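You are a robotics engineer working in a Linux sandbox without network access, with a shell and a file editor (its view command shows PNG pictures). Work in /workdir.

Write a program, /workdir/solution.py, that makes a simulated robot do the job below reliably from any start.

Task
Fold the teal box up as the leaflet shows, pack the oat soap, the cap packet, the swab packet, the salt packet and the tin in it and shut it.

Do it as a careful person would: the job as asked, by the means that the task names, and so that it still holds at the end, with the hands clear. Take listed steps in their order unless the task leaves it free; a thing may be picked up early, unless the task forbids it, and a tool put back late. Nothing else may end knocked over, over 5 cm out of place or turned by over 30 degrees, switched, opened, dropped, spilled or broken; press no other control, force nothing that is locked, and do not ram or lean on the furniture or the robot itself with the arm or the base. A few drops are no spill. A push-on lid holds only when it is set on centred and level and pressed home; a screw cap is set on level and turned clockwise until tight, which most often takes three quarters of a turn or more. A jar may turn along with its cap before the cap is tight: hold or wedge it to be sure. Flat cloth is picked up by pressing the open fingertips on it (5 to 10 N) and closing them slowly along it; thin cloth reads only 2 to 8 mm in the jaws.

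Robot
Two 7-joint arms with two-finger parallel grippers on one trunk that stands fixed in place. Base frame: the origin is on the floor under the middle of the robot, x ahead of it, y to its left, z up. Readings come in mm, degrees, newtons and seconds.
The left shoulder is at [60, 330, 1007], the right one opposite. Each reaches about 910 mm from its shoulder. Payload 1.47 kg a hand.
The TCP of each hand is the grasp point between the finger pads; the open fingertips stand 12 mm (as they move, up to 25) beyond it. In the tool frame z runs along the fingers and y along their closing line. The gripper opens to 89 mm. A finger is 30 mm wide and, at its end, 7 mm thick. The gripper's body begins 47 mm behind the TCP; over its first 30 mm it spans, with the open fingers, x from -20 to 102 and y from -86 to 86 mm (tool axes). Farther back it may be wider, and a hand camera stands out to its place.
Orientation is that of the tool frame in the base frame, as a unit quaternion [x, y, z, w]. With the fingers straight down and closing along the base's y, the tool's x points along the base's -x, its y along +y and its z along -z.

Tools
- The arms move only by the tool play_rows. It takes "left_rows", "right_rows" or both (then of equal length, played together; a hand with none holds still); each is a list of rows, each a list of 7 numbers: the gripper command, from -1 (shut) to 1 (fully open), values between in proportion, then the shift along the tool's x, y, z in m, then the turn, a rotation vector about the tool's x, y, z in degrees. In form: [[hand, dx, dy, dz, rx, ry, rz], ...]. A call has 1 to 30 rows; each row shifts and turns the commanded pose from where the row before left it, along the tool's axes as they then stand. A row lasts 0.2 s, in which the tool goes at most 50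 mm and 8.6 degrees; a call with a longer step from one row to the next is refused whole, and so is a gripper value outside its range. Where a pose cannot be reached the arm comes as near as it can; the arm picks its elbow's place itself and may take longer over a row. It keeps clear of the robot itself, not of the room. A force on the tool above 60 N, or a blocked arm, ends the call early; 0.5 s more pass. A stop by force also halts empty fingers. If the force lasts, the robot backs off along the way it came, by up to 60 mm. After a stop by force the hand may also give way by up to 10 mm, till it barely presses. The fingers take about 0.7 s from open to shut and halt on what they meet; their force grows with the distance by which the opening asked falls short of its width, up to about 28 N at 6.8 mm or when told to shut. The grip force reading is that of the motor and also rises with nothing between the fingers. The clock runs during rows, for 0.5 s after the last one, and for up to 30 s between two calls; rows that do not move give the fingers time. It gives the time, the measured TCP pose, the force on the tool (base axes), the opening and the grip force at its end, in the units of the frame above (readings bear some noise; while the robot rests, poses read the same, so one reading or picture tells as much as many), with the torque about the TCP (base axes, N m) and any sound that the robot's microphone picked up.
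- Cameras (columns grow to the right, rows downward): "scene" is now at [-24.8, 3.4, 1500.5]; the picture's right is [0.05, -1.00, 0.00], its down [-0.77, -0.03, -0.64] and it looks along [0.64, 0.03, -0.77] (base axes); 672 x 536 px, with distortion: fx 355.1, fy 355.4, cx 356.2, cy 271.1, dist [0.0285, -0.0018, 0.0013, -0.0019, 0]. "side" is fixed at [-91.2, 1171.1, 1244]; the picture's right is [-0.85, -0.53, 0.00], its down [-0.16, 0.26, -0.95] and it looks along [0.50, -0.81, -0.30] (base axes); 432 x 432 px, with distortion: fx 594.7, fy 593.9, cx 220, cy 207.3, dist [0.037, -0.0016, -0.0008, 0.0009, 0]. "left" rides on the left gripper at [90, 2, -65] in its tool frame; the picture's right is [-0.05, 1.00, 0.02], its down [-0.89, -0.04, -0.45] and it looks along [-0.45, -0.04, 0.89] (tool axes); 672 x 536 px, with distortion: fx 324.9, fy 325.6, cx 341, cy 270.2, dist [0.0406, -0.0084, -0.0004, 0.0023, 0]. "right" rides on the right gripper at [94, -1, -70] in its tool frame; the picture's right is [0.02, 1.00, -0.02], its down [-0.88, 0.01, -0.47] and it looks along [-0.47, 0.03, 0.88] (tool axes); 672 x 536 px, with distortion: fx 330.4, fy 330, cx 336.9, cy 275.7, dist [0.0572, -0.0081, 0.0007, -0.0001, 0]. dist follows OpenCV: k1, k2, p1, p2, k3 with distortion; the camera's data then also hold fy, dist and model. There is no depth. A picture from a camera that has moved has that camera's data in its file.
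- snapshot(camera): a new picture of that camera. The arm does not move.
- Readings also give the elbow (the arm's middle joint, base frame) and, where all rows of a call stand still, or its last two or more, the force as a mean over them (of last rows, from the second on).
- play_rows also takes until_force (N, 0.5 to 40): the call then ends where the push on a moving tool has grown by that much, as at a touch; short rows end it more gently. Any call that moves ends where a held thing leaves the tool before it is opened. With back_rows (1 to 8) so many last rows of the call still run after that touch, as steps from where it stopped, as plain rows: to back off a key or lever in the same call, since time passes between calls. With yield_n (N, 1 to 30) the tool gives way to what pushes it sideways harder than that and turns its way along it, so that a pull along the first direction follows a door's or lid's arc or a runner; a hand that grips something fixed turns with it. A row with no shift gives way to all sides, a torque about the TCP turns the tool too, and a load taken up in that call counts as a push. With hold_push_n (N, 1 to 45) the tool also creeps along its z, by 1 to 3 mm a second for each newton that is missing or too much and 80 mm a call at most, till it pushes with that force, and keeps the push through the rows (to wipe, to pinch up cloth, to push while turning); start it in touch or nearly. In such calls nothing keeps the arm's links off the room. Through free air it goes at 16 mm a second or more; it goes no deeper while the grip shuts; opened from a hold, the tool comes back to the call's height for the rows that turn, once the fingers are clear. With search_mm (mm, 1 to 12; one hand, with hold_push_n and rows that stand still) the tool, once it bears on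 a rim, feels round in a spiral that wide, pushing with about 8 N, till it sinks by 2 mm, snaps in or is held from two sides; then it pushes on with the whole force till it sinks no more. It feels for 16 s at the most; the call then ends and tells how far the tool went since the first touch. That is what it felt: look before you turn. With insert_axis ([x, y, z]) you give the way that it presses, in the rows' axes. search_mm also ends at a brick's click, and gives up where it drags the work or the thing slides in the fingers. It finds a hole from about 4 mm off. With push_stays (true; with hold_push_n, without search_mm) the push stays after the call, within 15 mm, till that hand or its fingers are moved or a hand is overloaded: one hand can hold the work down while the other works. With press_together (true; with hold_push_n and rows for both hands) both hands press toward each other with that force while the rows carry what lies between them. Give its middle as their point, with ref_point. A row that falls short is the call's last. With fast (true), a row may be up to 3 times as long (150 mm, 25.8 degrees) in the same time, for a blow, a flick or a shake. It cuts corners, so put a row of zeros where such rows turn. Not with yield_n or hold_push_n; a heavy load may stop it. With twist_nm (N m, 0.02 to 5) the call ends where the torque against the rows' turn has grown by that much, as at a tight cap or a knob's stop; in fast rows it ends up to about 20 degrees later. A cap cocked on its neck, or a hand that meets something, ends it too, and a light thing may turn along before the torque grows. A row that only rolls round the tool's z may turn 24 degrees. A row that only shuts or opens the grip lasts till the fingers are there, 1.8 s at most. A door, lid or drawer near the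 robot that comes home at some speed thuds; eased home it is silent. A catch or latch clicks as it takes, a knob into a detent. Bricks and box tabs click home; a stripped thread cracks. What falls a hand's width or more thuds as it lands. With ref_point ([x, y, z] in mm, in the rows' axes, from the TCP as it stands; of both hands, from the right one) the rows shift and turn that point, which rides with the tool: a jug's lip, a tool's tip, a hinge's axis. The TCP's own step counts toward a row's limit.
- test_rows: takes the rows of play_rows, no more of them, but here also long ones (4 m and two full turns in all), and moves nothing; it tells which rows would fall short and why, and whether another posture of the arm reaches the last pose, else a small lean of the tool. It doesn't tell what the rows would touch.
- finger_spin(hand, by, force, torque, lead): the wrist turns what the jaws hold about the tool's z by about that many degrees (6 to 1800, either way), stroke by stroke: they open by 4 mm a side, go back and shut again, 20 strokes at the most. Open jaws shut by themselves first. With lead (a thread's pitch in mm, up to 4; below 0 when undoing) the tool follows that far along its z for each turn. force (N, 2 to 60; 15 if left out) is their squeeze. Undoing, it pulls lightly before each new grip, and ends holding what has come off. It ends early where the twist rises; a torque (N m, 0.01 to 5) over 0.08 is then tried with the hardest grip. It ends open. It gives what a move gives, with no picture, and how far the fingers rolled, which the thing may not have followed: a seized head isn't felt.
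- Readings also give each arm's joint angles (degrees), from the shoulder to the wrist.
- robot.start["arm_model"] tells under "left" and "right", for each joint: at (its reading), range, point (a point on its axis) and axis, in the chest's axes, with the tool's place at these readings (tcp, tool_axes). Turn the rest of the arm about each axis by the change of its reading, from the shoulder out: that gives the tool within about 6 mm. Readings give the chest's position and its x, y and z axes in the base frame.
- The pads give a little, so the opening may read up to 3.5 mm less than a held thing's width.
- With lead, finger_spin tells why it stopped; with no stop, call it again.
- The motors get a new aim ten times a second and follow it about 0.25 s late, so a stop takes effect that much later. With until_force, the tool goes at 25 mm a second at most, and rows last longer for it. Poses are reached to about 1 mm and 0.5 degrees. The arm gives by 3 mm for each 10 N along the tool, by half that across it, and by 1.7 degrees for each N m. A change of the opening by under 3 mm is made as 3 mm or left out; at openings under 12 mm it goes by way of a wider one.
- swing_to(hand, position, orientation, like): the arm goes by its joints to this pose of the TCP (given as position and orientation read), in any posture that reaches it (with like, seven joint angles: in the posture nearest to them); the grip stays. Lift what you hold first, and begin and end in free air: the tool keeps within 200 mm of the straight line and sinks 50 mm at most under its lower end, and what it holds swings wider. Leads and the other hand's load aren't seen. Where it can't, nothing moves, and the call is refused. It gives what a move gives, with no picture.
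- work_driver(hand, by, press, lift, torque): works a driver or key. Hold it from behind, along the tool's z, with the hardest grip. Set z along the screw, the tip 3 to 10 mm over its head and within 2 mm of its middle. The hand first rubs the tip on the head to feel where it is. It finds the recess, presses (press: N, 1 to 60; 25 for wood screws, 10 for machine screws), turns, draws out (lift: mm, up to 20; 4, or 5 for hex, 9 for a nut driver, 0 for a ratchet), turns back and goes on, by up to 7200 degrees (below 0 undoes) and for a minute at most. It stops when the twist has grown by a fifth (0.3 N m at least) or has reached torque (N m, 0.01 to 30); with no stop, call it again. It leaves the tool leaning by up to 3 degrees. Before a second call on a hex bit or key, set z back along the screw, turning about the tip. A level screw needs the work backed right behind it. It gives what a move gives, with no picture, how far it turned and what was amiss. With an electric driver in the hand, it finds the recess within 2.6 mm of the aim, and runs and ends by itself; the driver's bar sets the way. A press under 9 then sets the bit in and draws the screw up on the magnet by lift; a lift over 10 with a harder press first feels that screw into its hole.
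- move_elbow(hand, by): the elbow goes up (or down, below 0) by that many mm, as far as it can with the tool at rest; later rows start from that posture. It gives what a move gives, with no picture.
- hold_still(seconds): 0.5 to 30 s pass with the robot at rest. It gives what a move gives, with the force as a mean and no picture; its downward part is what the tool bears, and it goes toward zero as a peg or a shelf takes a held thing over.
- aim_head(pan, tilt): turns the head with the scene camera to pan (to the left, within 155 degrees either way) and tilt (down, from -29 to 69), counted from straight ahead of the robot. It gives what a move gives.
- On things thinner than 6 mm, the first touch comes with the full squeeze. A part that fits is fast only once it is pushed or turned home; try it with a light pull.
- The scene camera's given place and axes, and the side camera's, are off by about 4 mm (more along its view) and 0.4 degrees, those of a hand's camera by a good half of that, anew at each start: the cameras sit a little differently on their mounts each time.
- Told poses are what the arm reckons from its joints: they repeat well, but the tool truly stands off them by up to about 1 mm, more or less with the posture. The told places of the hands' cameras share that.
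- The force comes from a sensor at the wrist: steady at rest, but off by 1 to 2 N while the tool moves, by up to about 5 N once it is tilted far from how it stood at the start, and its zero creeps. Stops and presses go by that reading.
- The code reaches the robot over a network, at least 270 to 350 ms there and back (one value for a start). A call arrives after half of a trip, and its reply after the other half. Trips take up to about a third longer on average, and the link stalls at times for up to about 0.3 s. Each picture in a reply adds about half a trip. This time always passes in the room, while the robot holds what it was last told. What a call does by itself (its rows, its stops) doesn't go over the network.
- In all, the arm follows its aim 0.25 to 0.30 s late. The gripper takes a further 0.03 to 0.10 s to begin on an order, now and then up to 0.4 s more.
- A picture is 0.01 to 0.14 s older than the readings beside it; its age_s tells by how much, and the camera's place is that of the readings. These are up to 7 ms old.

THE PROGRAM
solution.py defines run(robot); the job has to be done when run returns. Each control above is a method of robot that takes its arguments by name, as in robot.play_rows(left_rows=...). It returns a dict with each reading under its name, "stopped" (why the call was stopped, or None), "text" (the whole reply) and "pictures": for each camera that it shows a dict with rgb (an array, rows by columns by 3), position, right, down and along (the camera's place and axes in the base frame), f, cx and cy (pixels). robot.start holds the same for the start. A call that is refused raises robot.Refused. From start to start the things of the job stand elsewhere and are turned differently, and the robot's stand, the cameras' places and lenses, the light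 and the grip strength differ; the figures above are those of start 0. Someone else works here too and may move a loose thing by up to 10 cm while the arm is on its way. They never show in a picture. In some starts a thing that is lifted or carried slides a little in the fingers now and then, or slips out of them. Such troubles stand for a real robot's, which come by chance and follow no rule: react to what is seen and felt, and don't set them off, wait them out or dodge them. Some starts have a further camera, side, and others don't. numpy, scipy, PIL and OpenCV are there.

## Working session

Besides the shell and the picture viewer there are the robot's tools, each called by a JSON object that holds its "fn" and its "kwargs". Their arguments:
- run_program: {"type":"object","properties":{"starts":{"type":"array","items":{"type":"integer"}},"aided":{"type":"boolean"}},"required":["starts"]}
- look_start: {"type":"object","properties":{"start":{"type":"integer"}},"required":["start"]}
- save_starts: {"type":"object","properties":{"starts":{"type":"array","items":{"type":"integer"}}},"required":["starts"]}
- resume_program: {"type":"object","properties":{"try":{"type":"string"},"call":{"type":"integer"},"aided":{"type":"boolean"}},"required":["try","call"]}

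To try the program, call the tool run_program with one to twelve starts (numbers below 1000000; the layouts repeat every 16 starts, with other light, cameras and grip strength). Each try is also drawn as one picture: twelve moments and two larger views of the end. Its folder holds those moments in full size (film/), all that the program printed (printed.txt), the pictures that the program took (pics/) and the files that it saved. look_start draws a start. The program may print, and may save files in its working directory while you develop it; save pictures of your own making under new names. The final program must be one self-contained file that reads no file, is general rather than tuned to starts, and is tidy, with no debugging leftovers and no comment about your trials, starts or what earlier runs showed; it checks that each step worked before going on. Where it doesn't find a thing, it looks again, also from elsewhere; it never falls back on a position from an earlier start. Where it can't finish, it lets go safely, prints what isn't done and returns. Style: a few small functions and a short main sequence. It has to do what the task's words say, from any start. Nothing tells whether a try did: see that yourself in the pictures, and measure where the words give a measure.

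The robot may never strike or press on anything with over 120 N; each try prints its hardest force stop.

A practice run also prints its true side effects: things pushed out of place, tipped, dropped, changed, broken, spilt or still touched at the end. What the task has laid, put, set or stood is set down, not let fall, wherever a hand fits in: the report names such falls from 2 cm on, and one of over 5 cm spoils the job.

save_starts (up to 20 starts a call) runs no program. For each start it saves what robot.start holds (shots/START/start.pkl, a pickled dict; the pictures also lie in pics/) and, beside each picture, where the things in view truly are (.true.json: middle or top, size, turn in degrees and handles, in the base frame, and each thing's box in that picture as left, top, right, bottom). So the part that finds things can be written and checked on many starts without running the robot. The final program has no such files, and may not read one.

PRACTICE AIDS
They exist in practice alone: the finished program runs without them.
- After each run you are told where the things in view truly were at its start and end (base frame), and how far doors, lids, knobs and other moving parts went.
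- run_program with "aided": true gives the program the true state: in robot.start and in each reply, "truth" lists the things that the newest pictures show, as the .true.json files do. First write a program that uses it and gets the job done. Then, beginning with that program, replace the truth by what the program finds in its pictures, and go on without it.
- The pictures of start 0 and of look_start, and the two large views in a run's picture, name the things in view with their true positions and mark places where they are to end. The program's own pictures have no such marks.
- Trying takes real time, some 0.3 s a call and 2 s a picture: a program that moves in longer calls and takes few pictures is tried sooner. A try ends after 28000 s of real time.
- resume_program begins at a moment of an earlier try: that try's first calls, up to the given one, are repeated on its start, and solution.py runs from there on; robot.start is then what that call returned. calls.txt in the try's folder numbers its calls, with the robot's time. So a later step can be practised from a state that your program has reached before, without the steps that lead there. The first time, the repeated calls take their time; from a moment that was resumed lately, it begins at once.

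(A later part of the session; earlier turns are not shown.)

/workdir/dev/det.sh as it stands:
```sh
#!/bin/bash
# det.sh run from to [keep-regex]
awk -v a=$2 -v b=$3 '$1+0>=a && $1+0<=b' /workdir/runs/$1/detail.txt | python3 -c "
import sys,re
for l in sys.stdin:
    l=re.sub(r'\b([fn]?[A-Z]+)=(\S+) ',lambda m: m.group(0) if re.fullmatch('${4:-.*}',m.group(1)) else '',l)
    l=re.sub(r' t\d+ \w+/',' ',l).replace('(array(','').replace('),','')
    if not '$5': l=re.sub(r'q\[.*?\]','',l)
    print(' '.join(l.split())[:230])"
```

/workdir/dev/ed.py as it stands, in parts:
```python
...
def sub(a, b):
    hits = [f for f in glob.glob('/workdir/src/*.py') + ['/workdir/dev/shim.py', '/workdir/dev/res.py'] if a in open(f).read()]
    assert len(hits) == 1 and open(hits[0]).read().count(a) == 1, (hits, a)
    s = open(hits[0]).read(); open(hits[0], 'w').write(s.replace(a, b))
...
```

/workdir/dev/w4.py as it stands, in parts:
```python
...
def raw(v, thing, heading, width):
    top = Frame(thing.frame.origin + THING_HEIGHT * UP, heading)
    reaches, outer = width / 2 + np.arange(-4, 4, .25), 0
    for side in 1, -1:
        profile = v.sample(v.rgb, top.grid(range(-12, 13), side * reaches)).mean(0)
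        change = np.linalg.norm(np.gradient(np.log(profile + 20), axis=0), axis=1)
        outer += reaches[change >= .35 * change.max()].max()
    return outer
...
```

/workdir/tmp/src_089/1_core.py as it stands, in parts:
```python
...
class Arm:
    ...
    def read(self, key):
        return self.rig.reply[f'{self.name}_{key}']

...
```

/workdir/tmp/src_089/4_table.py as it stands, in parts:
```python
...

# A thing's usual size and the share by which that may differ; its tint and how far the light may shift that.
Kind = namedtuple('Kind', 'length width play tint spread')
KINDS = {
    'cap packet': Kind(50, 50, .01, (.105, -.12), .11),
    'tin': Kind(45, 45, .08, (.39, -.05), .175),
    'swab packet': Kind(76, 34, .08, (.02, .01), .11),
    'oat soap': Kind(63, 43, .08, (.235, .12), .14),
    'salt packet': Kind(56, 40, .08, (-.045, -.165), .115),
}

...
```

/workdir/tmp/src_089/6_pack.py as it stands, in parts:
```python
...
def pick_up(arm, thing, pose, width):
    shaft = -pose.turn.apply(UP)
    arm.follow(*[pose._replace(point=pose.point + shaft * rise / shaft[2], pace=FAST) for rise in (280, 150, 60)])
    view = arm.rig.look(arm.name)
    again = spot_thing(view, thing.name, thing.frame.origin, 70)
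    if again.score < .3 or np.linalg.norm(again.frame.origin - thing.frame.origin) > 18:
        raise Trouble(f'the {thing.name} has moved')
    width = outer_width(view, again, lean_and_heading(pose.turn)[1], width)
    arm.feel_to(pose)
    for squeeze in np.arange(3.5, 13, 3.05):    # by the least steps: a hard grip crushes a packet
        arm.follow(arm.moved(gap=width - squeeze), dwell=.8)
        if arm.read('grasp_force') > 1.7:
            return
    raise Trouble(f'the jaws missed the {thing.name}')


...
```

```bash
cd /workdir; cat > tmp/e.py <<'E'
exec(open('/workdir/dev/ed.py').read())
sub("""# A thing's usual size and the share by which that may differ; its tint and how far the light may shift that.
Kind = namedtuple('Kind', 'length width play tint spread')
KINDS = {
    'cap packet': Kind(50, 50, .01, (.105, -.12), .11),
    'tin': Kind(45, 45, .08, (.39, -.05), .175),
    'swab packet': Kind(76, 34, .08, (.02, .01), .11),
    'oat soap': Kind(63, 43, .08, (.235, .12), .14),
    'salt packet': Kind(56, 40, .08, (-.045, -.165), .115),
}""", """# A thing's usual size, the share by which that may differ and the width of its printed
# border; then its tint, and how far the light may shift that.
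Kind = namedtuple('Kind', 'length width play border tint spread')
KINDS = {
    'cap packet': Kind(50, 50, .005, 4, (.105, -.12), .11),
    'tin': Kind(45, 45, .08, 4, (.39, -.05), .175),
    'swab packet': Kind(76, 34, .08, 0, (.02, .01), .11),
    'oat soap': Kind(63, 43, .08, 4, (.235, .12), .14),
    'salt packet': Kind(56, 40, .08, 4, (-.045, -.165), .115),
}""")
sub("width / 2 + np.arange(-4, 4, .25), 0", "width / 2 + np.arange(-4, kind.border, .25), 0")
sub("np.arange(3.5, 13, 3.05)", "np.arange(4, 13, 3.05)")
E
python3 tmp/e.py; ./build.sh dev; cat src/5_fold.py src/3_box.py
```

```text
1478 solution.py


# ---------------------------------------------------------------- folding

def slope(out, angle):
    """The direction of a panel that points `out` when flat, folded up by an angle."""
    return vec(*ray(out) * ray(angle)[0], ray(angle)[1])


def between(start, goal):
    return [start._replace(origin=start.origin + f * (goal.origin - start.origin),
                           yaw=start.yaw + f * (goal.yaw - start.yaw)) for f in np.linspace(0, 1, 15)]


def draw_near(box, name, slack=7):
    """Drag the box to the station by a side that stands."""
    def grip(frame, gap=0):
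        return frame.pose((84.5 * np.sign(PANELS[name].hinge[0]), 30, 30), tool(90), gap=gap)

    arm, station, ends = box.front, box.site.station, vec((0, -150, 0), (0, 310, 0))
    box.overlook()
    for _ in range(4):
        if np.all(abs(station.local(box.frame.world(ends)) - ends) < vec(1, 3, 1) * slack):
            return
        box.stand_by(box.rear)
        box.visit(arm, grip(box.frame, 36))
        arm.follow(grip(box.frame), dwell=1)
        arm.follow(*map(grip, between(box.frame, station)))
        arm.follow(grip(station, 36), dwell=.6)
        box.frame = station
        box.overlook()
    raise Trouble('the box does not follow the hand')


def look_over(box, _):
    """See that the box has not strayed from the station, if it has a side to be dragged by."""
    side = max(('far side', 'near side'), key=box.angles.get)
    if box.angles[side] > 70 and box.angles['lid'] < 12:
        draw_near(box, side, 18)
    else:
        box.overlook()


def side_on(out, corner):
    """The turn that offers a panel the narrow side of the fingers above this corner."""
    return tool(out if corner is HEEL else out + 180, 3, out + 180)


def catch_edge(arm, outward):
    """Slide the fingers along the table until they push against the card's edge."""
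    arm.follow(arm.moved(-5 * UP, pace=3))
    for _ in range(2):
        if arm.force()[2] < 2.5:
            arm.follow(arm.moved(-arm.give(4 * UP) - .5 * UP, pace=3))
    down = 4.5 if arm.force()[2] >= 2.5 else 0    # no table lies under an overhanging edge
    for _ in range(8):
        arm.bear(9.5 * outward + down * UP)
        if arm.force() @ outward - arm.force()[2] > 7.5 - down:
            return
    raise Trouble('the fingers did not catch the edge of the card')


def prise(box, arm, hinge, out, length, corner):
    """Rub a flat panel up by its edge: first a little, which gives a better hold, then far."""
    def rub(a):
        along, across = (box.frame.axes @ slope(out, a + quarter) for quarter in (0, 90))
        push = np.interp(a, (25, 66), (10, 7)) * along - across
        return arm.moved(pivot + length * along - arm.give(push) - arm.tcp)

    def beside(a, clear=14):
        return box.pose(hinge + (length + clear) * slope(out, a), side_on(out, corner), corner)

    box.visit(arm, beside(3, 9))
    outward = box.frame.axes @ slope(out, 0)
    for angle in 17, 66:
        catch_edge(arm, outward)
        pivot = arm.tcp + arm.give(arm.force()) - length * outward
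        hinge = hinge + ((arm.where(corner) - box.frame.world(hinge)) @ outward - length) * slope(out, 0)
        arm.follow(*map(rub, (0, 3, *steps(7, angle, 7))), dwell=.6)
        arm.follow(*map(beside, steps(angle, 8, 25)), beside(3, 5))


def push_over(box, arm, hinge, out, length, corner, angle, dwell):
    """Fold a half raised panel on from outside, far enough to make up for its springing back."""
    def pose(a, clear=0):
        reach = length * slope(out, a) - 14 * UP if a <= 90 else (length - 14) * slope(out, a) + 1.5 * UP
        return box.pose(hinge + reach + clear * slope(out, 0), side_on(out, corner), corner)

    arm.follow(pose(22, 16), *map(pose, steps(22, angle, 8)), dwell=dwell)
    arm.follow(*map(pose, steps(angle, .43 * angle, 12)))


# Where the card is pinned, where along the crease it is prised and pushed, how far, and where it is to rest.
FOLDS = {
    'near side': ((52, 55), 50, -20, 158, 90),
    'far side': ((-52, 55), 50, -20, 158, 90),
    'far wing': ((-55, 236), 242, 279, 166, 97),
    'near wing': ((50, 236), 242, 279, 166, 97),
    'flap': ((0, 228), 0, 0, 94, 50),
}


def fold_up(box, name):
    part, ((across, pinned), prised, pushed, angle, rest) = PANELS[name], FOLDS[name]
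    corner, dwell = (HEEL, 1) if name == 'flap' else (TOE, 4.5)
    end = -1 if 'side' in name else 1
    if end < 0 and (box.frame.axes @ part.hinge)[1] * box.rear.side > 35:    # it faces the rear arm
        end, pinned, prised, pushed = 1, -pinned, -prised, -pushed
    worker, helper = (box.rear, box.front)[::end]
    hinge = part.hinge + (0, pushed, 0)
    box.stand_by(worker, {0: -125 * end, 90: 90, 180: 0}[part.out])
    box.pin(helper, across, pinned)
    if box.angles[name] < 22:
        prise(box, worker, part.hinge + (0, prised, 0), part.out, part.length, corner)
        box.angles[name] = 32
        box.locate(15, np.inf)
    else:
        box.visit(worker, box.pose(hinge + 68 * slope(part.out, 0) + 8 * UP, side_on(part.out, corner), corner))
    push_over(box, worker, hinge, part.out, part.length, corner, angle + box.overfold[name], dwell)
    box.angles.update({ear: -20 for ear in PANELS if PANELS[ear].parent == name})    # the floor bends them back
    box.check(worker, name, rest)


def touch_up(box, name):
    if box.measure(name, box.overlook()) < FOLDS[name][-1] - 9:
        fold_up(box, name)


def fold_in(box, name):
    """Sweep an ear inward, low and near its tip so that its side wall stays up."""
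    def pose(a, clear=0):
        along, inward = ray(a)
        reach = (side * (.6 - 43 * inward + 8 * np.clip(4 * along, -1, 1) + clear), end * (43 * along + 15), 9)
        return box.pose(part.hinge + reach, tool(part.out))

    if box.angles[name] > 80:    # a second look has found it in
        return
    part = PANELS[name]
    side, end = np.sign(part.hinge[:2])
    worker, helper = (box.rear, box.front)[::int(end)]
    if helper.force()[2] < 15:
        box.stand_by(worker)
        box.pin(helper, 0, -45 * end, 22)
    angle = 155 + 3 * end + box.overfold[name]
    box.visit(worker, pose(0, 52))
    worker.follow(*map(pose, steps(0, angle, 12)), dwell=2.4)
    worker.follow(*map(pose, steps(angle, 55, 15)), box.pose((0, 155 * end, 60), tool(part.out), pace=25))
    box.check(worker, name, 87, 12)


def square_up(box, name):
    """Stand a side upright again after its ears have pulled it outward."""
    side = np.sign(PANELS[name].hinge[0])
    away, upright, clear = (box.pose((x * side, 40, 30), tool(90, 15, 90)) for x in (135, 92, 101))
    if box.front.force()[2] < 15:
        box.pin(box.front, 0, -45, 22)
    box.visit(box.rear, away)
    box.rear.follow(upright, dwell=.4)
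    box.rear.follow(clear)
    box.check(box.rear, name, 90, 7)


def over_front(box, way):
    """Poses over the front panels, from (y, z, lean) of the fingers' leading edge."""
    return [box.pose((0, y, z), tool(-90, lean, -90), HEEL, pace=7) for y, z, lean in way]


def pin_for_front(box):
    if box.rear.force()[2] < 15:
        box.stand_by(box.front)
        box.pin(box.rear, 0, 55, 25)


def wedge_up(box, name):
    """Prise the inner wall up, then get under it and drive the front wall up with it."""
    wedge = (-210, 13, 24), (-172, 13, 24), (-161, 34, 28), (-138, 60, 28), (-108, 73, 28), (-81, 74, 25), (-66, 71, 15)
    pin_for_front(box)
    if sum(map(box.angles.get, creases(name))) < 20:
        prise(box, box.front, vec(0, -146, 0), -90, 51.5, HEEL)
    else:
        box.visit(box.front, *over_front(box, wedge[:1]))
    box.front.follow(*over_front(box, wedge), dwell=1)
    box.front.follow(*over_front(box, [(-90, 85, 20), (-160, 80, 20)]))
    box.angles.update({'wall top': 0, name: 29})
    box.check(box.front, 'front wall', 44, 15)


def crease(box, name):
    """Press on the ridge, and towards the ears, until the narrow top of the double wall lies over."""
    way = (-145, 56, 20), (-128, 57, 20), (-103, 67, 20), (-80, 67, 15), (-76, 60.5, 2)
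    arm = box.front
    pin_for_front(box)
    box.visit(arm, *over_front(box, [(-160, 60, 20)]))
    arm.follow(*over_front(box, way))
    for newtons in 9, 12, 22, 28:
        arm.bear(newtons * box.frame.axes @ (0, -.42, 1), dwell=.4)
    for _ in range(8):
        ridge = arm.where()[2]
        arm.bear(36 * box.frame.axes @ (0, -.3, 1), dwell=4)
        if arm.where()[2] > ridge - .25:
            break
    if not 51 < box.frame.local(arm.where())[2] < 56.5:
        raise Trouble(f'the {name} did not give way')
    box.angles.update({name: 52, 'inner wall': 25})
    box.check(arm, 'front wall', 50, 15)


def roll_over(box, name):
    """Close the open jaws over the double wall, which rolls the inner wall down, and press its tabs home."""
    def pose(wall, depth, lean, gap):
        point = PANELS['front wall'].hinge + (54 - depth) * slope(-90, wall) + slope(-90, wall - 90)
        return box.pose(point, tool(0, lean, -90), vec(0, max(gap, 6) / 2, finger_length(gap)), gap)

    def close(rows, dwell=0):    # a panel that snaps away from a finger passes for a slip
        box.rig.follow({arm: [pose(*row) for row in rows], box.rear: [pin]}, dwell, heed_slips=False)

    def press_home(*forces):
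        for newtons in forces:
            if not box.rig.clicks:
                arm.bear(newtons * UP, dwell=2)

    way = (30, 0, 40, 80), (55, 12, 45, 80), (88, 12, 45, 80), (89, 14, 45, 55), (90, 34, 45, 52), \
        (90, 38, 35, 40), (90, 38, 17, 28), (90, 42, 6, 16), (90, 44, 0, 16)
    pin_for_front(box)
    arm, pin = box.front, box.rear.moved()
    box.visit(arm, pose(*way[0]), 130)
    close(blend(way, 5))
    for _ in range(8):
        if arm.read('finger_gap') > 7:    # the tabs scrape over the floor
            close([(90, 44, 0, 0)], 2.4)
    press_home(20, 30, 36, 40)
    arm.follow(arm.eased()._replace(pace=4))
    arm.follow(arm.moved(gap=24), dwell=.6)
    box.angles.update({'wall top': 90, name: 90})
    box.check(arm, 'front wall', 90)
    box.visit(arm, box.pose((0, -86, 60), tool(-90)))
    press_home(15, 25, 35, 40, 40, 40)
    if not box.rig.clicks:
        raise Trouble('the tabs did not click home')


def hold_ridge(box):
    box.visit(box.front, box.pose((0, -135, 72), tool(-90, 30, -90)))
    box.front.feel_to(box.pose((0, -91, 60), tool(-90, 30, -90)))
    box.front.press(15)
    box.locate(8)


def behind_lid(box, way):
    """Poses behind the lid, from (angle, distance, lean) about the back wall's crease."""
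    return [box.pose(PANELS['back wall'].hinge + distance * slope(90, angle), tool(90, lean, 90), HEEL, pace=14)
            for angle, distance, lean in way]


UNDER_LID = (32, 300, 28), (8, 270, 28), (7, 205, 28), (25, 185, 40), (50, 170, 50), (75, 160, 40)


def swing_up(box, name):
    """Crease the back wall by swinging the lid on its near wing, then push it upright."""
    def grip(angle, gap=0, up=0):
        swing = spin((1, 0, 0), angle)
        return box.pose(PANELS['back wall'].hinge + swing.apply((-78.5, 129, 18 + up)),
                        swing * spin((0, 1, 0), 6) * tool(90, 24, 90), gap=gap)

    arm, start = box.rear, max(box.angles[name], 0)
    box.stand_by(arm)
    hold_ridge(box)
    box.visit(arm, grip(start, 36), 110 + 3 * start)
    arm.follow(grip(start), dwell=1)
    arm.follow(*map(grip, steps(start, 70, 4)), dwell=2)
    arm.follow(*map(grip, steps(70, 27, 4)))
    arm.follow(grip(27, 36), dwell=1)
    arm.follow(grip(27, 36, 50), *behind_lid(box, [(50, 270, 10), *UNDER_LID, (97, 160, 20)]), dwell=3)
    arm.follow(*behind_lid(box, [(70, 170, 40), (45, 190, 45), (22, 215, 35), (22, 290, 30)]))
    box.angles[name] = 32
    if box.measure(name, box.overlook(np.inf)) < 20:
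        raise Trouble(f'the {name} sprang back too far')


def on_lid(angle, along, inside=-1):
    """A point by the lid, which has swung by an angle from lying flat, on the upright back wall."""
    return PANELS['back wall'].hinge + 54 * UP + along * slope(90, angle) + inside * slope(90, angle + 90)


def over_lid(box, angles, along, leans):
    return [box.pose(on_lid(angle, along), tool(90, np.interp(angle, angles, leans), 90), HEEL, pace=8)
            for angle in steps(*angles, 3)]


def tuck_flap(box):
    """The rear fingers' end lies flat on the lid's root, which holds the box and sets the lid's angle.

    The front fingers push the flap's tip past the front wall, and it slides in along them.
    """
    def rock(start, end):
        rear.follow(*[Pose(rear.tcp + rear.turn.apply(TIP), box.pose(UP, tool(90, 180 - angle, 90)).turn)
                      for angle in steps(start, end, 1)], dwell=1)

    def steer(flap, clear=0):
        tip = on_lid(158, *((166.7, 0) + 46.2 * ray(flap)))
        return box.pose(tip - (0, clear, 13), tool(-90, np.interp(flap, (70, 100), (-8, 2)), -90), HEEL)

    rear, front = box.rear, box.front
    rock(153, 158)
    rear.press(20)
    if box.frame.local(rear.where())[2] < 45:
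        raise Trouble('the lid got away from the fingers')
    front.follow(*over_front(box, [(-125, 40, 30), (-157, 82, 30)]))
    front.feel_to(steer(45, 30), *map(steer, steps(45, 100, 5)))
    rock(158, 172)
    front.follow(steer(100, 70))
    rock(172, 179)
    rear.follow(rear.eased(1.2), rear.moved(40 * UP))


def shut(box, name):
    """Push the lid over, with the front fingers as a stop for the box; tuck its flap in and press it down."""
    arm = box.rear
    box.stand_by(arm)
    if box.angles[name] < 80:
        above, stop = over_front(box, [(-122, 80, 30), (-89.5, 35, 30)])
        box.visit(box.front, above)
        box.front.feel_to(stop)
        arm.follow(*behind_lid(box, [*UNDER_LID, (88, 160, 25), (86, 73, 27)]), *over_lid(box, (90, 153), 17, (27, 27)))
        tuck_flap(box)
    arm.follow(*over_lid(box, (160, 181.5), 102, (10, 0)), dwell=3)
    arm.follow(arm.moved(30 * UP, pace=4))
    box.lift(arm, 200)
    box.angles = dict.fromkeys(PANELS, 90)
    views = box.overlook(np.inf)
    if overflow(views, box.frame, box_faces(box.angles)) > .1 or box.measure(name, views) < 84:
        raise Trouble(f'the {name} sprang open again')


# ---------------------------------------------------------------- the box

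CARD = 1.6
DESK_HEIGHT = 750           # only where the search begins
LID_RESTS = (32, 0), (40, 22), (85, 55), (90, 90)    # back wall and lid: open, fallen back, ajar, shut
Panel = namedtuple('Panel', 'parent hinge out length corners')


def panel(parent, hinge, out, *profile):
    """A panel of the flat blank; its profile is (depth, from, to) from the hinge outward."""
    frame = Frame(vec(*hinge, 0), out)
    corners = [(depth, start, 0) for depth, start, _ in profile] + [(depth, end, 0) for depth, _, end in profile[::-1]]
    return Panel(parent, frame.origin, out, profile[-1][0], frame.world(corners))


def mirrored(right, parent):
    return Panel(parent, right.hinge * (-1, 1, 1), 180 - right.out, right.length, right.corners * (-1, 1, 1))


PANELS = {
    'floor': panel(None, (0, -88.3), 90, (0, -83.4, 83.4), (174.3, -83.4, 83.4)),
    'far side': panel('floor', (83.4, 0), 0, (0, -85.8, 83.6), (53.1, -85.8, 83.6)),
    'far front ear': panel('far side', (83.4, -85.8), -90, (0, 1, 52.4), (38, 1, 52.4), (58.5, 1, 42)),
    'far back ear': panel('far side', (83.4, 83.6), 90, (0, -52.4, -1), (38, -52.4, -1), (58.5, -42, -1)),
    'front wall': panel('floor', (0, -88.3), -90, (0, -83.4, 83.4), (54, -83.4, 83.4)),
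    'wall top': panel('front wall', (0, -142.3), -90, (0, -80.3, 80.3), (4.9, -80.3, 80.3)),
    'inner wall': panel('wall top', (0, -147.2), -90, (0, -80.3, 80.3), (51.5, -78, 78)),
    'back wall': panel('floor', (0, 86), 90, (0, -83.4, 83.4), (54.1, -83.4, 83.4)),
    'lid': panel('back wall', (0, 140.1), 90, (0, -80.3, 80.3), (166.7, -80.3, 80.3)),
    'far wing': panel('lid', (80.3, 0), 0, (0, 146, 301.5), (10, 148, 298), (19, 153, 295), (30, 167, 291),
                      (46.2, 197, 285.5)),
    'flap': panel('lid', (0, 306.8), 90, (0, -75, 75), (46.2, -64, 64)),
}
PANELS.update({name.replace('far', 'near'): mirrored(far, far.parent.replace('far', 'near'))
               for name, far in PANELS.items() if 'far' in name})


def creases(name):
    """The panels whose creases lie between a panel and the floor."""
    return [] if name == 'floor' else [name, *creases(PANELS[name].parent)]


def box_faces(angles, names=PANELS):
    """The corners of the panels, with the creases at these angles."""
    faces = []
    for name in names:
        face = PANELS[name].corners
        for hinged in creases(name):
            part = PANELS[hinged]
            face = part.hinge + spin(vec(*ray(part.out - 90), 0), angles.get(hinged, 0)).apply(face - part.hinge)
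        faces.append(face)
    return faces


def tealness(view):
    teal = view.rgb @ np.float32((-1, .6, .4))
    return np.clip(teal + 15, 0, None) / (np.percentile(teal, 99) + 16)


def find_box(view, start, guesses, turn):
    """The rough place of the box, anywhere on the table, and the guess at its angles that fits best."""
    grid = Frame(start.origin * UP).grid(np.arange(100, 1100, 6), np.arange(-700, 700, 6))
    finds = []
    for angles in guesses:
        frame = start
        for _ in range(2):    # what stands up looks different once the box has moved
            lens = view.picture['position'] - frame.origin
            faces = [frame.world(face) - frame.origin for face in box_faces(angles)]
            shadows = [lens + (face - lens) * lens[2] / (lens[2] - face[:, 2:]) for face in faces]
            scores, turns = match(view.sample(tealness(view), grid), 6, shadows, range(-turn, turn, 3), 25)
            spot = best(scores)
            frame = Frame(grid[spot], nearest(frame.yaw + turns[spot], 0), frame.flip)
        finds.append((scores[spot], frame, angles))
    score, *found = max(finds, key=lambda find: find[0])
    if score < .35:
        raise Trouble('the box is not in view')
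    return found


def likeness(view, shapes):
    """For each list of faces: how well the view shows their edges, with teal inside."""
    lines, scores = cv2.GaussianBlur(view.lines(), (0, 0), 1.2), []
    for faces in shapes:
        inside = view.sample(view.rgb, rim([.85 * face + .15 * face.mean(0) for face in faces], 5)[:1])
        scores.append(view.along(lines, *rim(faces, 3)[:, None]).mean() - np.mean(inside @ (1, -.7, 0) > 15))
    return vec(*scores)


def overflow(views, frame, faces):
    """The teal just outside the faces' silhouette, as a share of that just inside."""
    outer = inner = 1
    for view in views:
        cover, teal = view.cover(map(frame.world, faces)), tealness(view) > .6
        beyond, within = (cv2.distanceTransform(np.uint8(cover == side), cv2.DIST_L2, 3)[teal] for side in (0, 1))
        outer, inner = outer + np.sum((3 < beyond) & (beyond < 12)), inner + np.sum((0 < within) & (within < 9))
    return outer / inner


class Box:
    """The box on the table: its frame, the angles of its creases and the hands' roles."""

    def __init__(self, rig, site, frame):
        self.rig, self.site, self.frame = rig, site, frame
        self.rear, self.front = rig.arms[::frame.flip]
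        self.angles, self.overfold = dict.fromkeys(PANELS, 0), dict.fromkeys(PANELS, 0)
        self.packed = {}    # the things in it, in its own frame
        self.misfit = .2    # how far the views may differ from this model

    def pose(self, *details, **more):
        return self.frame.pose(*details, **more)

    def locate(self, leeway=np.inf, slack=0):
        """Fit the frame to what the cameras show now."""
        cameras = [arm.name for arm in self.rig.arms if self.frame.local(arm.where(LENS))[2] > 75]
        views, faces = [*map(self.rig.look, ['scene', *cameras])], box_faces(self.angles)
        frame, agreeing = align(views, [*map(tealness, views)], self.frame, faces)
        if (overflow(views, frame, faces) > self.misfit + slack
                or agreeing < 120 or np.linalg.norm(frame.origin - self.frame.origin) > leeway):
            raise Trouble('the box is not as expected')
        self.frame = frame
        return views

    def overlook(self, slack=0):
        """Locate the box with both hands looking in from above its ends."""
        for arm in self.front, self.rear:
            with suppress(self.rig.robot.Refused):
                self.stand_by(arm, 0, 215)
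        return self.locate(slack=slack)

    def search(self, name):
        """After a mishap, find the box anew, and the angles of the panel that was in work."""
        self.rig.withdraw()
        self.misfit += .07
        rests = LID_RESTS if name in creases('lid') else ()
        guesses = [self.angles] + [{**self.angles, 'back wall': wall, 'lid': lid} for wall, lid in rests]
        self.frame, self.angles = find_box(self.rig.look('scene'), self.frame, guesses, 39)
        views = self.overlook(np.inf)
        for hinged in creases(name if name in PANELS else 'back wall')[::-1]:
            self.measure(hinged, views)
        self.locate(slack=.15)

    def measure(self, name, views):
        """The angle of a panel's crease that fits the views best."""
        moving = [other for other in PANELS if other == name or name in creases(other) and self.angles[other] > -10]
        angles = np.arange(-30, 109, 1.5)
        shapes = [[*map(self.frame.world, box_faces({**self.angles, name: angle}, moving))] for angle in angles]
        self.angles[name] = angles[np.argmax(sum(likeness(view, shapes) for view in views))]
        return self.angles[name]

    def check(self, arm, name, wanted, slack=10):
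        """Look at a fold from two heights; if it is short, the next try folds it further."""
        views = []
        for height in 110, 170:
            self.lift(arm, height)
            views.append(self.rig.look(arm.name))
        if 'side' in PANELS[name].parent:    # an ear pulls its side outward
            self.measure(PANELS[name].parent, views)
        lack = wanted - self.measure(name, views)
        if lack > slack:
            self.overfold[name] += 5 * (lack < 30)
            raise Trouble(f'the {name} sprang back too far')

    def lift(self, arm, height=110):
        arm.rise(self.frame.origin[2] + height)

    def stand_by(self, arm, heading=None, distance=330):
        """Take a hand back to its own end of the box."""
        end = 1 if arm is self.rear else -1
        rest = self.pose((0, 75 + distance * end, 240), tool(90 * end if heading is None else heading))
        if self.frame.local(arm.where())[2] < 200:
            self.lift(arm, 130)
            arm.follow(arm.moved(rest.point - arm.where(), pace=FAST))
        arm.settle(rest)

    def visit(self, arm, pose, height=110):
        """Come down to a pose from above."""
        self.lift(arm, height)
        arm.follow(*[pose._replace(point=vec(*pose.point[:2], self.frame.origin[2] + level), pace=FAST)
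                     for level in (height, height - 30)])
        arm.feel_to(pose)

    def pin(self, arm, x, y, lean=28):
        """Hold the card down with shut fingers, leaning away from the other hand."""
        away = 90 if arm is self.rear else -90
        self.visit(arm, self.pose((x, y, 8), tool(away, lean, away), TOE))
        arm.press(min(32, 28 / np.linalg.norm(arm.give(UP))))    # a stretched arm bears less
        self.locate(10)
```

```bash
cd /workdir; dev/det.sh 089_start400 84 150 'nS' | cut -c1-170; dev/det.sh 089_start401 69 135 'nS' | cut -c1-170;  sed -n 1,8p runs/089_start405/log.txt | cut -c1-250; dev/det.sh 089_start405 10 30 'nS' q | cut -c1-200
```

```text
85 settle R [ 0.5 -254.3 240.5] F[0. 0.2 0.2] g89 [-2.6, 1.7, -0.4] -0.0, 0)
87 visit L [52.6 41.4 86.6] F[-1.1 -0.1 0.7] g0 [-2.6, 1.7, -0.4] -0.0, 0)
88 feel_to L [52. 41.8 14.2] F[-0.9 -0.4 0.7] g0 [-2.6, 1.7, -0.4] -0.0, 0)
89 bear L [49.5 43.7 7.1] F[-2.6 -1.6 19.6] g0 [-2.6, 1.7, -0.4] -0.0, 0)
90 bear L [49.4 43.7 7. ] F[-1.2 0.1 30.4] g0 [-2.6, 1.7, -0.4] -0.0, 0)
93 visit R [-159.3 49.6 80. ] F[-0.1 -0. 0.1] g0 [-2.9, 2. , -0.4] -0.0, 0)
94 feel_to R [-158.8 50.5 4.5] F[-0.1 0. 0.3] g0 [-2.9, 2. , -0.4] -0.0, 0)
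95 catch_edge R [-159.3 50.4 0.6] F[-1.6 -0.1 3. ] g0 [-2.9, 2. , -0.4] -0.0, 0)
96 bear R [-155.1 50. 0.5] F[-1.5 0.6 2.8] g0 [-2.9, 2. , -0.4] -0.0, 0)
97 bear R [-153.9 48.6 0.7] F[-6.2 -0.7 3.4] g0 [-2.9, 2. , -0.4] -0.0, 0)
98 bear R [-153.9 48.5 0.7] F[-7.5 0.1 2.7] g0 [-2.9, 2. , -0.4] -0.0, 0)
99 prise R [-151.9 48.7 14.2] F[-8.7 0.6 -0.2] g0 nS=14 [-2.9, 2. , -0.4] -0.0, 0)
100 prise R [-157.8 50.2 3.7] F[ 0.1 -0. 0.2] g0 [-2.4, 2.9, -0.4] -0.0, 0)
101 catch_edge R [-157.8 50.4 0.3] F[-1.6 0.1 2.9] g0 [-2.4, 2.9, -0.4] -0.0, 0)
102 bear R [-154.2 50. 0.7] F[-0. -0.2 0.2] g0 [-2.4, 2.9, -0.4] -0.0, 0)
103 bear R [-153.7 49.6 0.5] F[-10.6 -0.3 7.1] g0 [-2.4, 2.9, -0.4] -0.0, 0)
104 prise R [-121.8 49.4 47.8] F[-0.3 0. 0.5] g0 [-2.4, 2.9, -0.4] -0.0, 0)
105 prise R [-157.3 50.6 4.4] F[-0.1 -0.6 0.2] g0 [-2.4, 2.9, -0.4] -0.0, 0)
108 push_over R [-61.5 -20.7 18.1] F[-0.1 -0. 0.5] g0 [-2.2, 0.6, -0.4] -0.0, 0)
109 push_over R [-61.5 -20.7 18.1] F[0. 0. 0.4] g0 [-2.2, 0.6, -0.4] -0.0, 0)
110 push_over R [-117.7 -19.9 36.1] F[-0.2 0. 0.3] g0 [-2.2, 0.6, -0.4] -0.0, 0)
111 rise R [-118.5 -20.1 110.8] F[-0.4 -0.3 0.2] g0 [-2.2, 0.6, -0.4] -0.0, 0)
113 rise R [-118.4 -20.4 169.3] F[-0.2 0. -0.1] g0 [-2.2, 0.6, -0.4] -0.0, 0)
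115 rise R [-118.7 -20.5 255.9] F[-0.3 -0.1 0. ] g0 [-2.2, 0.6, -0.4] -0.0, 0)
116 settle R [-494. -406.3 305.9] F[-0. -0.2 0.1] g0 [-2.2, 0.6, -0.4] -0.0, 0)
118 withdraw L [48.4 41.6 7.4] F[0.3 0.2 3.6] g0 [-2.2, 0.6, -0.4] -0.0, 0)
119 withdraw L [48.9 41.1 8.1] F[0.1 0. 4.6] g16 [-2.2, 0.6, -0.4] -0.0, 0)
120 rise L [ 47.1 41.2 252.4] F[-1.1 -0.4 0.2] g16 [-2.2, 0.6, -0.4] -0.0, 0)
121 settle L [ 14.8 591.6 305.8] F[-0.7 0. -0.1] g16 [-2.2, 0.6, -0.4] -0.0, 0)
124 settle R [ 2. -138. 238.3] F[ 0.1 -0.6 0. ] g0 [-2.2, 1.2, -0.4] -0.0, 0)
126 settle L [ -0.4 290. 239.5] F[-0.7 0. -0.4] g16 [-2.2, 1.2, -0.4] -0.0, 0)
134 settle R [ 0.3 -139.7 239.6] F[-0.2 -0.4 0. ] g0 [-2.5, 2.4, -0.4] 0.1, 0)
136 settle L [ -0.1 289.8 240. ] F[-0.8 0.1 -0.3] g16 [-2.5, 2.4, -0.4] 0.1, 0)
141 settle R [ -0.6 -255.9 240. ] F[-0.1 0.2 0. ] g0 [-2.4, 2.3, -0.4] 0.1, 0)
143 visit L [52.4 42.2 86.5] F[-1.6 -0.2 0.7] g0 [-2.4, 2.3, -0.4] 0.1, 0)
144 feel_to L [52. 42.4 14.7] F[-1.7 -0.3 0.3] g0 [-2.4, 2.3, -0.4] 0.1, 0)
145 bear L [49.7 44.6 7. ] F[-3.1 0.1 19.9] g0 [-2.4, 2.3, -0.4] 0.1, 0)
146 bear L [49.7 44.7 7. ] F[-2. -1. 29.9] g0 [-2.4, 2.3, -0.4] 0.1, 0)
149 visit R [-160.8 50. 81.2] F[-0.2 0. 0.3] g0 [-2.5, 2.7, -0.4] 0.0, 0)
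150 feel_to R [-160.9 49.5 4.1] F[-0. -0.2 -0.1] g0 [-2.5, 2.7, -0.4] 0.0, 0)
70 settle R [ -0.1 -254.9 240. ] F[-0.7 -0.2 0.2] g89 [-0.1, 0.6, 0.3] -0.2, 0)
72 visit L [50.8 42.2 88. ] F[ 2.8 -0.2 -0.4] g0 [-0.1, 0.6, 0.3] -0.2, 0)
73 feel_to L [50.8 42.8 15.6] F[ 3.2 -0.1 0.1] g0 [-0.1, 0.6, 0.3] -0.2, 0)
74 bear L [47.3 44. 8.6] F[ 4.1 -1.4 16.6] g0 [-0.3, 1.6, -0.7] -0.2, 0)
75 bear L [47.2 44. 8.5] F[ 6.7 -2. 24.6] g0 [-0.3, 1.6, -0.7] -0.2, 0)
78 visit R [-161.5 49.3 81.9] F[-0.5 -0.2 0.2] g0 [ 0.4, 1.5, -0.7] -0.3, 0)
79 feel_to R [-160.6 49.2 5.3] F[-0.6 -0.2 0.1] g0 [ 0.4, 1.5, -0.7] -0.3, 0)
80 catch_edge R [-161.2 50.3 -0.2] F[-0.3 -0.5 0.1] g0 [ 0.4, 1.5, -0.7] -0.3, 0)
81 catch_edge R [-161.6 49.9 -0.3] F[-2.5 -0.8 5.5] g0 [ 0.4, 1.5, -0.7] -0.3, 0)
82 bear R [-157.2 48.6 -0.4] F[-1.6 0.3 2.4] g0 [ 0.4, 1.5, -0.7] -0.3, 0)
83 bear R [-153.6 47.1 -0.5] F[-2.4 -0.2 3.7] g0 [ 0.4, 1.5, -0.7] -0.3, 0)
84 bear R [-152.4 46.3 -0.4] F[-7.4 -0.5 3.7] g0 [ 0.4, 1.5, -0.7] -0.3, 0)
85 prise R [-149.6 45.7 14. ] F[-8.7 -0. 0.2] g0 nS=15 [ 1.3, 1.8, -0.7] 0.7, 0)
86 prise R [-158.7 49.8 4.8] F[-0.8 -0.2 0.2] g0 [ 1.3, 1.8, -0.7] 0.7, 0)
87 catch_edge R [-158.1 50. -0.4] F[-0.8 -0.1 -0.1] g0 [ 1.3, 1.8, -0.7] 0.7, 0)
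88 catch_edge R [-158. 50.2 -0.5] F[-2.6 -0.2 5.2] g0 [ 1.3, 1.8, -0.7] 0.7, 0)
89 bear R [-154.6 48.5 -0.4] F[-1.8 0.7 2.8] g0 [ 1.3, 1.8, -0.7] 0.7, 0)
90 bear R [-151.7 48.1 -0.2] F[-4.5 -0.1 2. ] g0 [ 1.3, 1.8, -0.7] 0.7, 0)
91 bear R [-151.7 48. -0.2] F[-10.3 -1.3 6.4] g0 [ 1.3, 1.8, -0.7] 0.7, 0)
92 prise R [-119.9 46.5 45.8] F[-0.9 -0.4 0.1] g0 nS=4 [ 1.3, 1.8, -0.7] 0.7, 0)
93 prise R [-157.3 50.5 4.7] F[-0.8 0.1 0.2] g0 nS=4 [ 1.3, 1.8, -0.7] 0.7, 0)
96 push_over R [-62.7 -20.3 17.9] F[-0.6 -0.4 0. ] g0 nS=4 [ 0.1, 1.8, -0.7] -0.2, 0)
97 push_over R [-62.7 -20.3 17.9] F[-0.6 -0.5 0.2] g0 nS=4 [ 0.1, 1.8, -0.7] -0.2, 0)
98 push_over R [-118.2 -20.5 37.1] F[-0.5 -0.5 -0.4] g0 nS=4 [ 0.1, 1.8, -0.7] -0.2, 0)
99 rise R [-117.7 -20.7 109.9] F[-0.6 0.1 -0.2] g0 nS=4 [ 0.1, 1.8, -0.7] -0.2, 0)
101 rise R [-118. -21.4 169.7] F[-0.6 -0.4 0. ] g0 nS=4 [ 0.1, 1.8, -0.7] -0.2, 0)
103 rise R [-118.3 -21.2 253.4] F[-0.7 -0.2 -0.3] g0 nS=4 [ 0.1, 1.8, -0.7] -0.2, 0)
104 settle R [-189.3 -402.9 303.1] F[-0.9 -0.4 0.5] g0 nS=4 [ 0.1, 1.8, -0.7] -0.2, 0)
106 withdraw L [49.9 42.9 9.1] F[1.5 0.4 5.2] g0 nS=4 [ 2.6, 0.3, -0.7] -0.2, 0)
107 withdraw L [51. 43.3 11.3] F[ 3.8 -0.2 2.7] g16 nS=4 [-3.5, -0.2, -0.7] -0.2, 0)
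108 rise L [ 51.4 42.6 247.5] F[3.7 0.1 0.1] g16 nS=4 [-5.7, 0.3, 0.3] -0.2, 0)
109 settle L [-456.7 685.9 302.8] F[0. 0.4 0.2] g16 [-5.7, 0.3, 0.3] -0.2, 0)
112 settle R [ 0.2 -141. 239.7] F[-0.9 -0.3 -0.1] g0 nS=4 [0. , 1.2, 0.3] -0.2, 0)
114 settle L [ -0. 290.6 240. ] F[-0.2 0.4 -0.1] g16 [0. , 1.2, 0.3] -0.2, 0)
122 settle R [ -0.4 -140.1 239.5] F[-0.5 -0.3 0.2] g0 [0.2, 0.6, 0.3] -0.4, 0)
124 settle L [ -0. 290. 240.3] F[0.2 0.1 0.3] g16 [0.2, 0.6, 0.3] -0.4, 0)
129 settle R [ 0.5 -253.4 240.3] F[-1. -0. 0.1] g0 [0.3, 0.6, 0.3] -0.4, 0)
131 visit L [51.8 42.5 88.8] F[ 3.2 -0.6 0.2] g0 nS=4 [0.3, 0.6, 0.3] -0.4, 0)
132 feel_to L [52.2 41.8 17. ] F[2.9 0.2 0. ] g0 nS=4 [0.3, 0.6, 0.3] -0.4, 0)
133 bear L [48.3 43.8 8.7] F[ 4.5 -1.3 15.8] g0 nS=4 [ 0.3, 0.6, -0.7] -0.4, 0)
134 bear L [48.1 44. 8.4] F[ 4.1 -1.7 25.7] g0 nS=4 [-0.9, 1.3, -0.7] -0.4, 0)
[1 t1] ===== survey
[21 t52] PRINT A step went wrong: it found no way there; nothing moved. |  ['survey', 'park', 'settle', 'call', 'call', '_answer']
[42 t100] survey Frame(origin=array([491. ,   8. , 750.3]), yaw=-21.488869353291253, flip=1) (array([ 0.4,  0.2, -0.3]), 0.5, 0) Frame(origin=array([313. , -35.7, 749.5]), yaw=-6.5, flip=1)
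[42 t100] ===== clear_away cap packet
[46 t114] found cap packet 0.99 [ 0.6  0.4 -8.5] [ 219.9 -292.4   -0.8] -60
[50 t126] grip cap packet est 50.1 asked 46.6 gap 49.1 N 5.3 ('s', 3.4)
[60 t144] found cap packet 1.0 [ 0.4 -0.3 -8.5] [ 196.8 -433.4   -0.8] -60
[60 t144] ===== clear_away tin
11 survey L [ 523.3 77.8 1042.6] F[-0.1 0.5 -0.2] g89 q[-32, 45, 96, 85, -46, 97, -32]
13 settle L [ 330.9 560.1 1050.2] F[0.1 0. 0.2] g89 q[-39, -24, -1, 123, 0, 81, -40]
15 survey R [ 526.7 77.2 1047.9] F[ 1. -0.2 0.5] g89 q[16, 41, 52, 52, -32, 98, 145]
17 survey R [ 524.3 74.5 1047.9] F[ 0.2 -0.1 -0.1] g89 q[8, 50, 78, 53, -51, 104, -28]
19 feel_card R [498.6 8.3 794.7] F[0.1 0. 0.2] g0 q[-20, 60, 76, 103, -62, 71, -15]
20 feel_card R [498.1 8.6 751.1] F[ 0.2 -0.1 0.7] g0 q[-18, 62, 71, 104, -66, 66, -14]
21 rise R [499. 7.5 999. ] F[-0.1 0.2 0.1] g0 q[-20, 47, 88, 86, -47, 91, -24]
22 settle R [ 330. -560.5 1049.4] F[0. 0.2 0.2] g0 q[-40, -24, 0, 123, 0, 81, -40]
26 survey L [ 523.5 75.6 1044.6] F[-0.2 -0.1 -0.2] g89 q[-24, 19, 64, 88, -17, 84, 130]
28 survey L [ 523.8 78.6 1044.9] F[-0.3 -0.4 0. ] g89 q[-32, 45, 96, 85, -45, 97, -32]
30 settle L [ 329.6 561.3 1049.8] F[0.5 0.4 0.1] g89 q[-40, -24, -1, 123, 0, 81, -40]
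```

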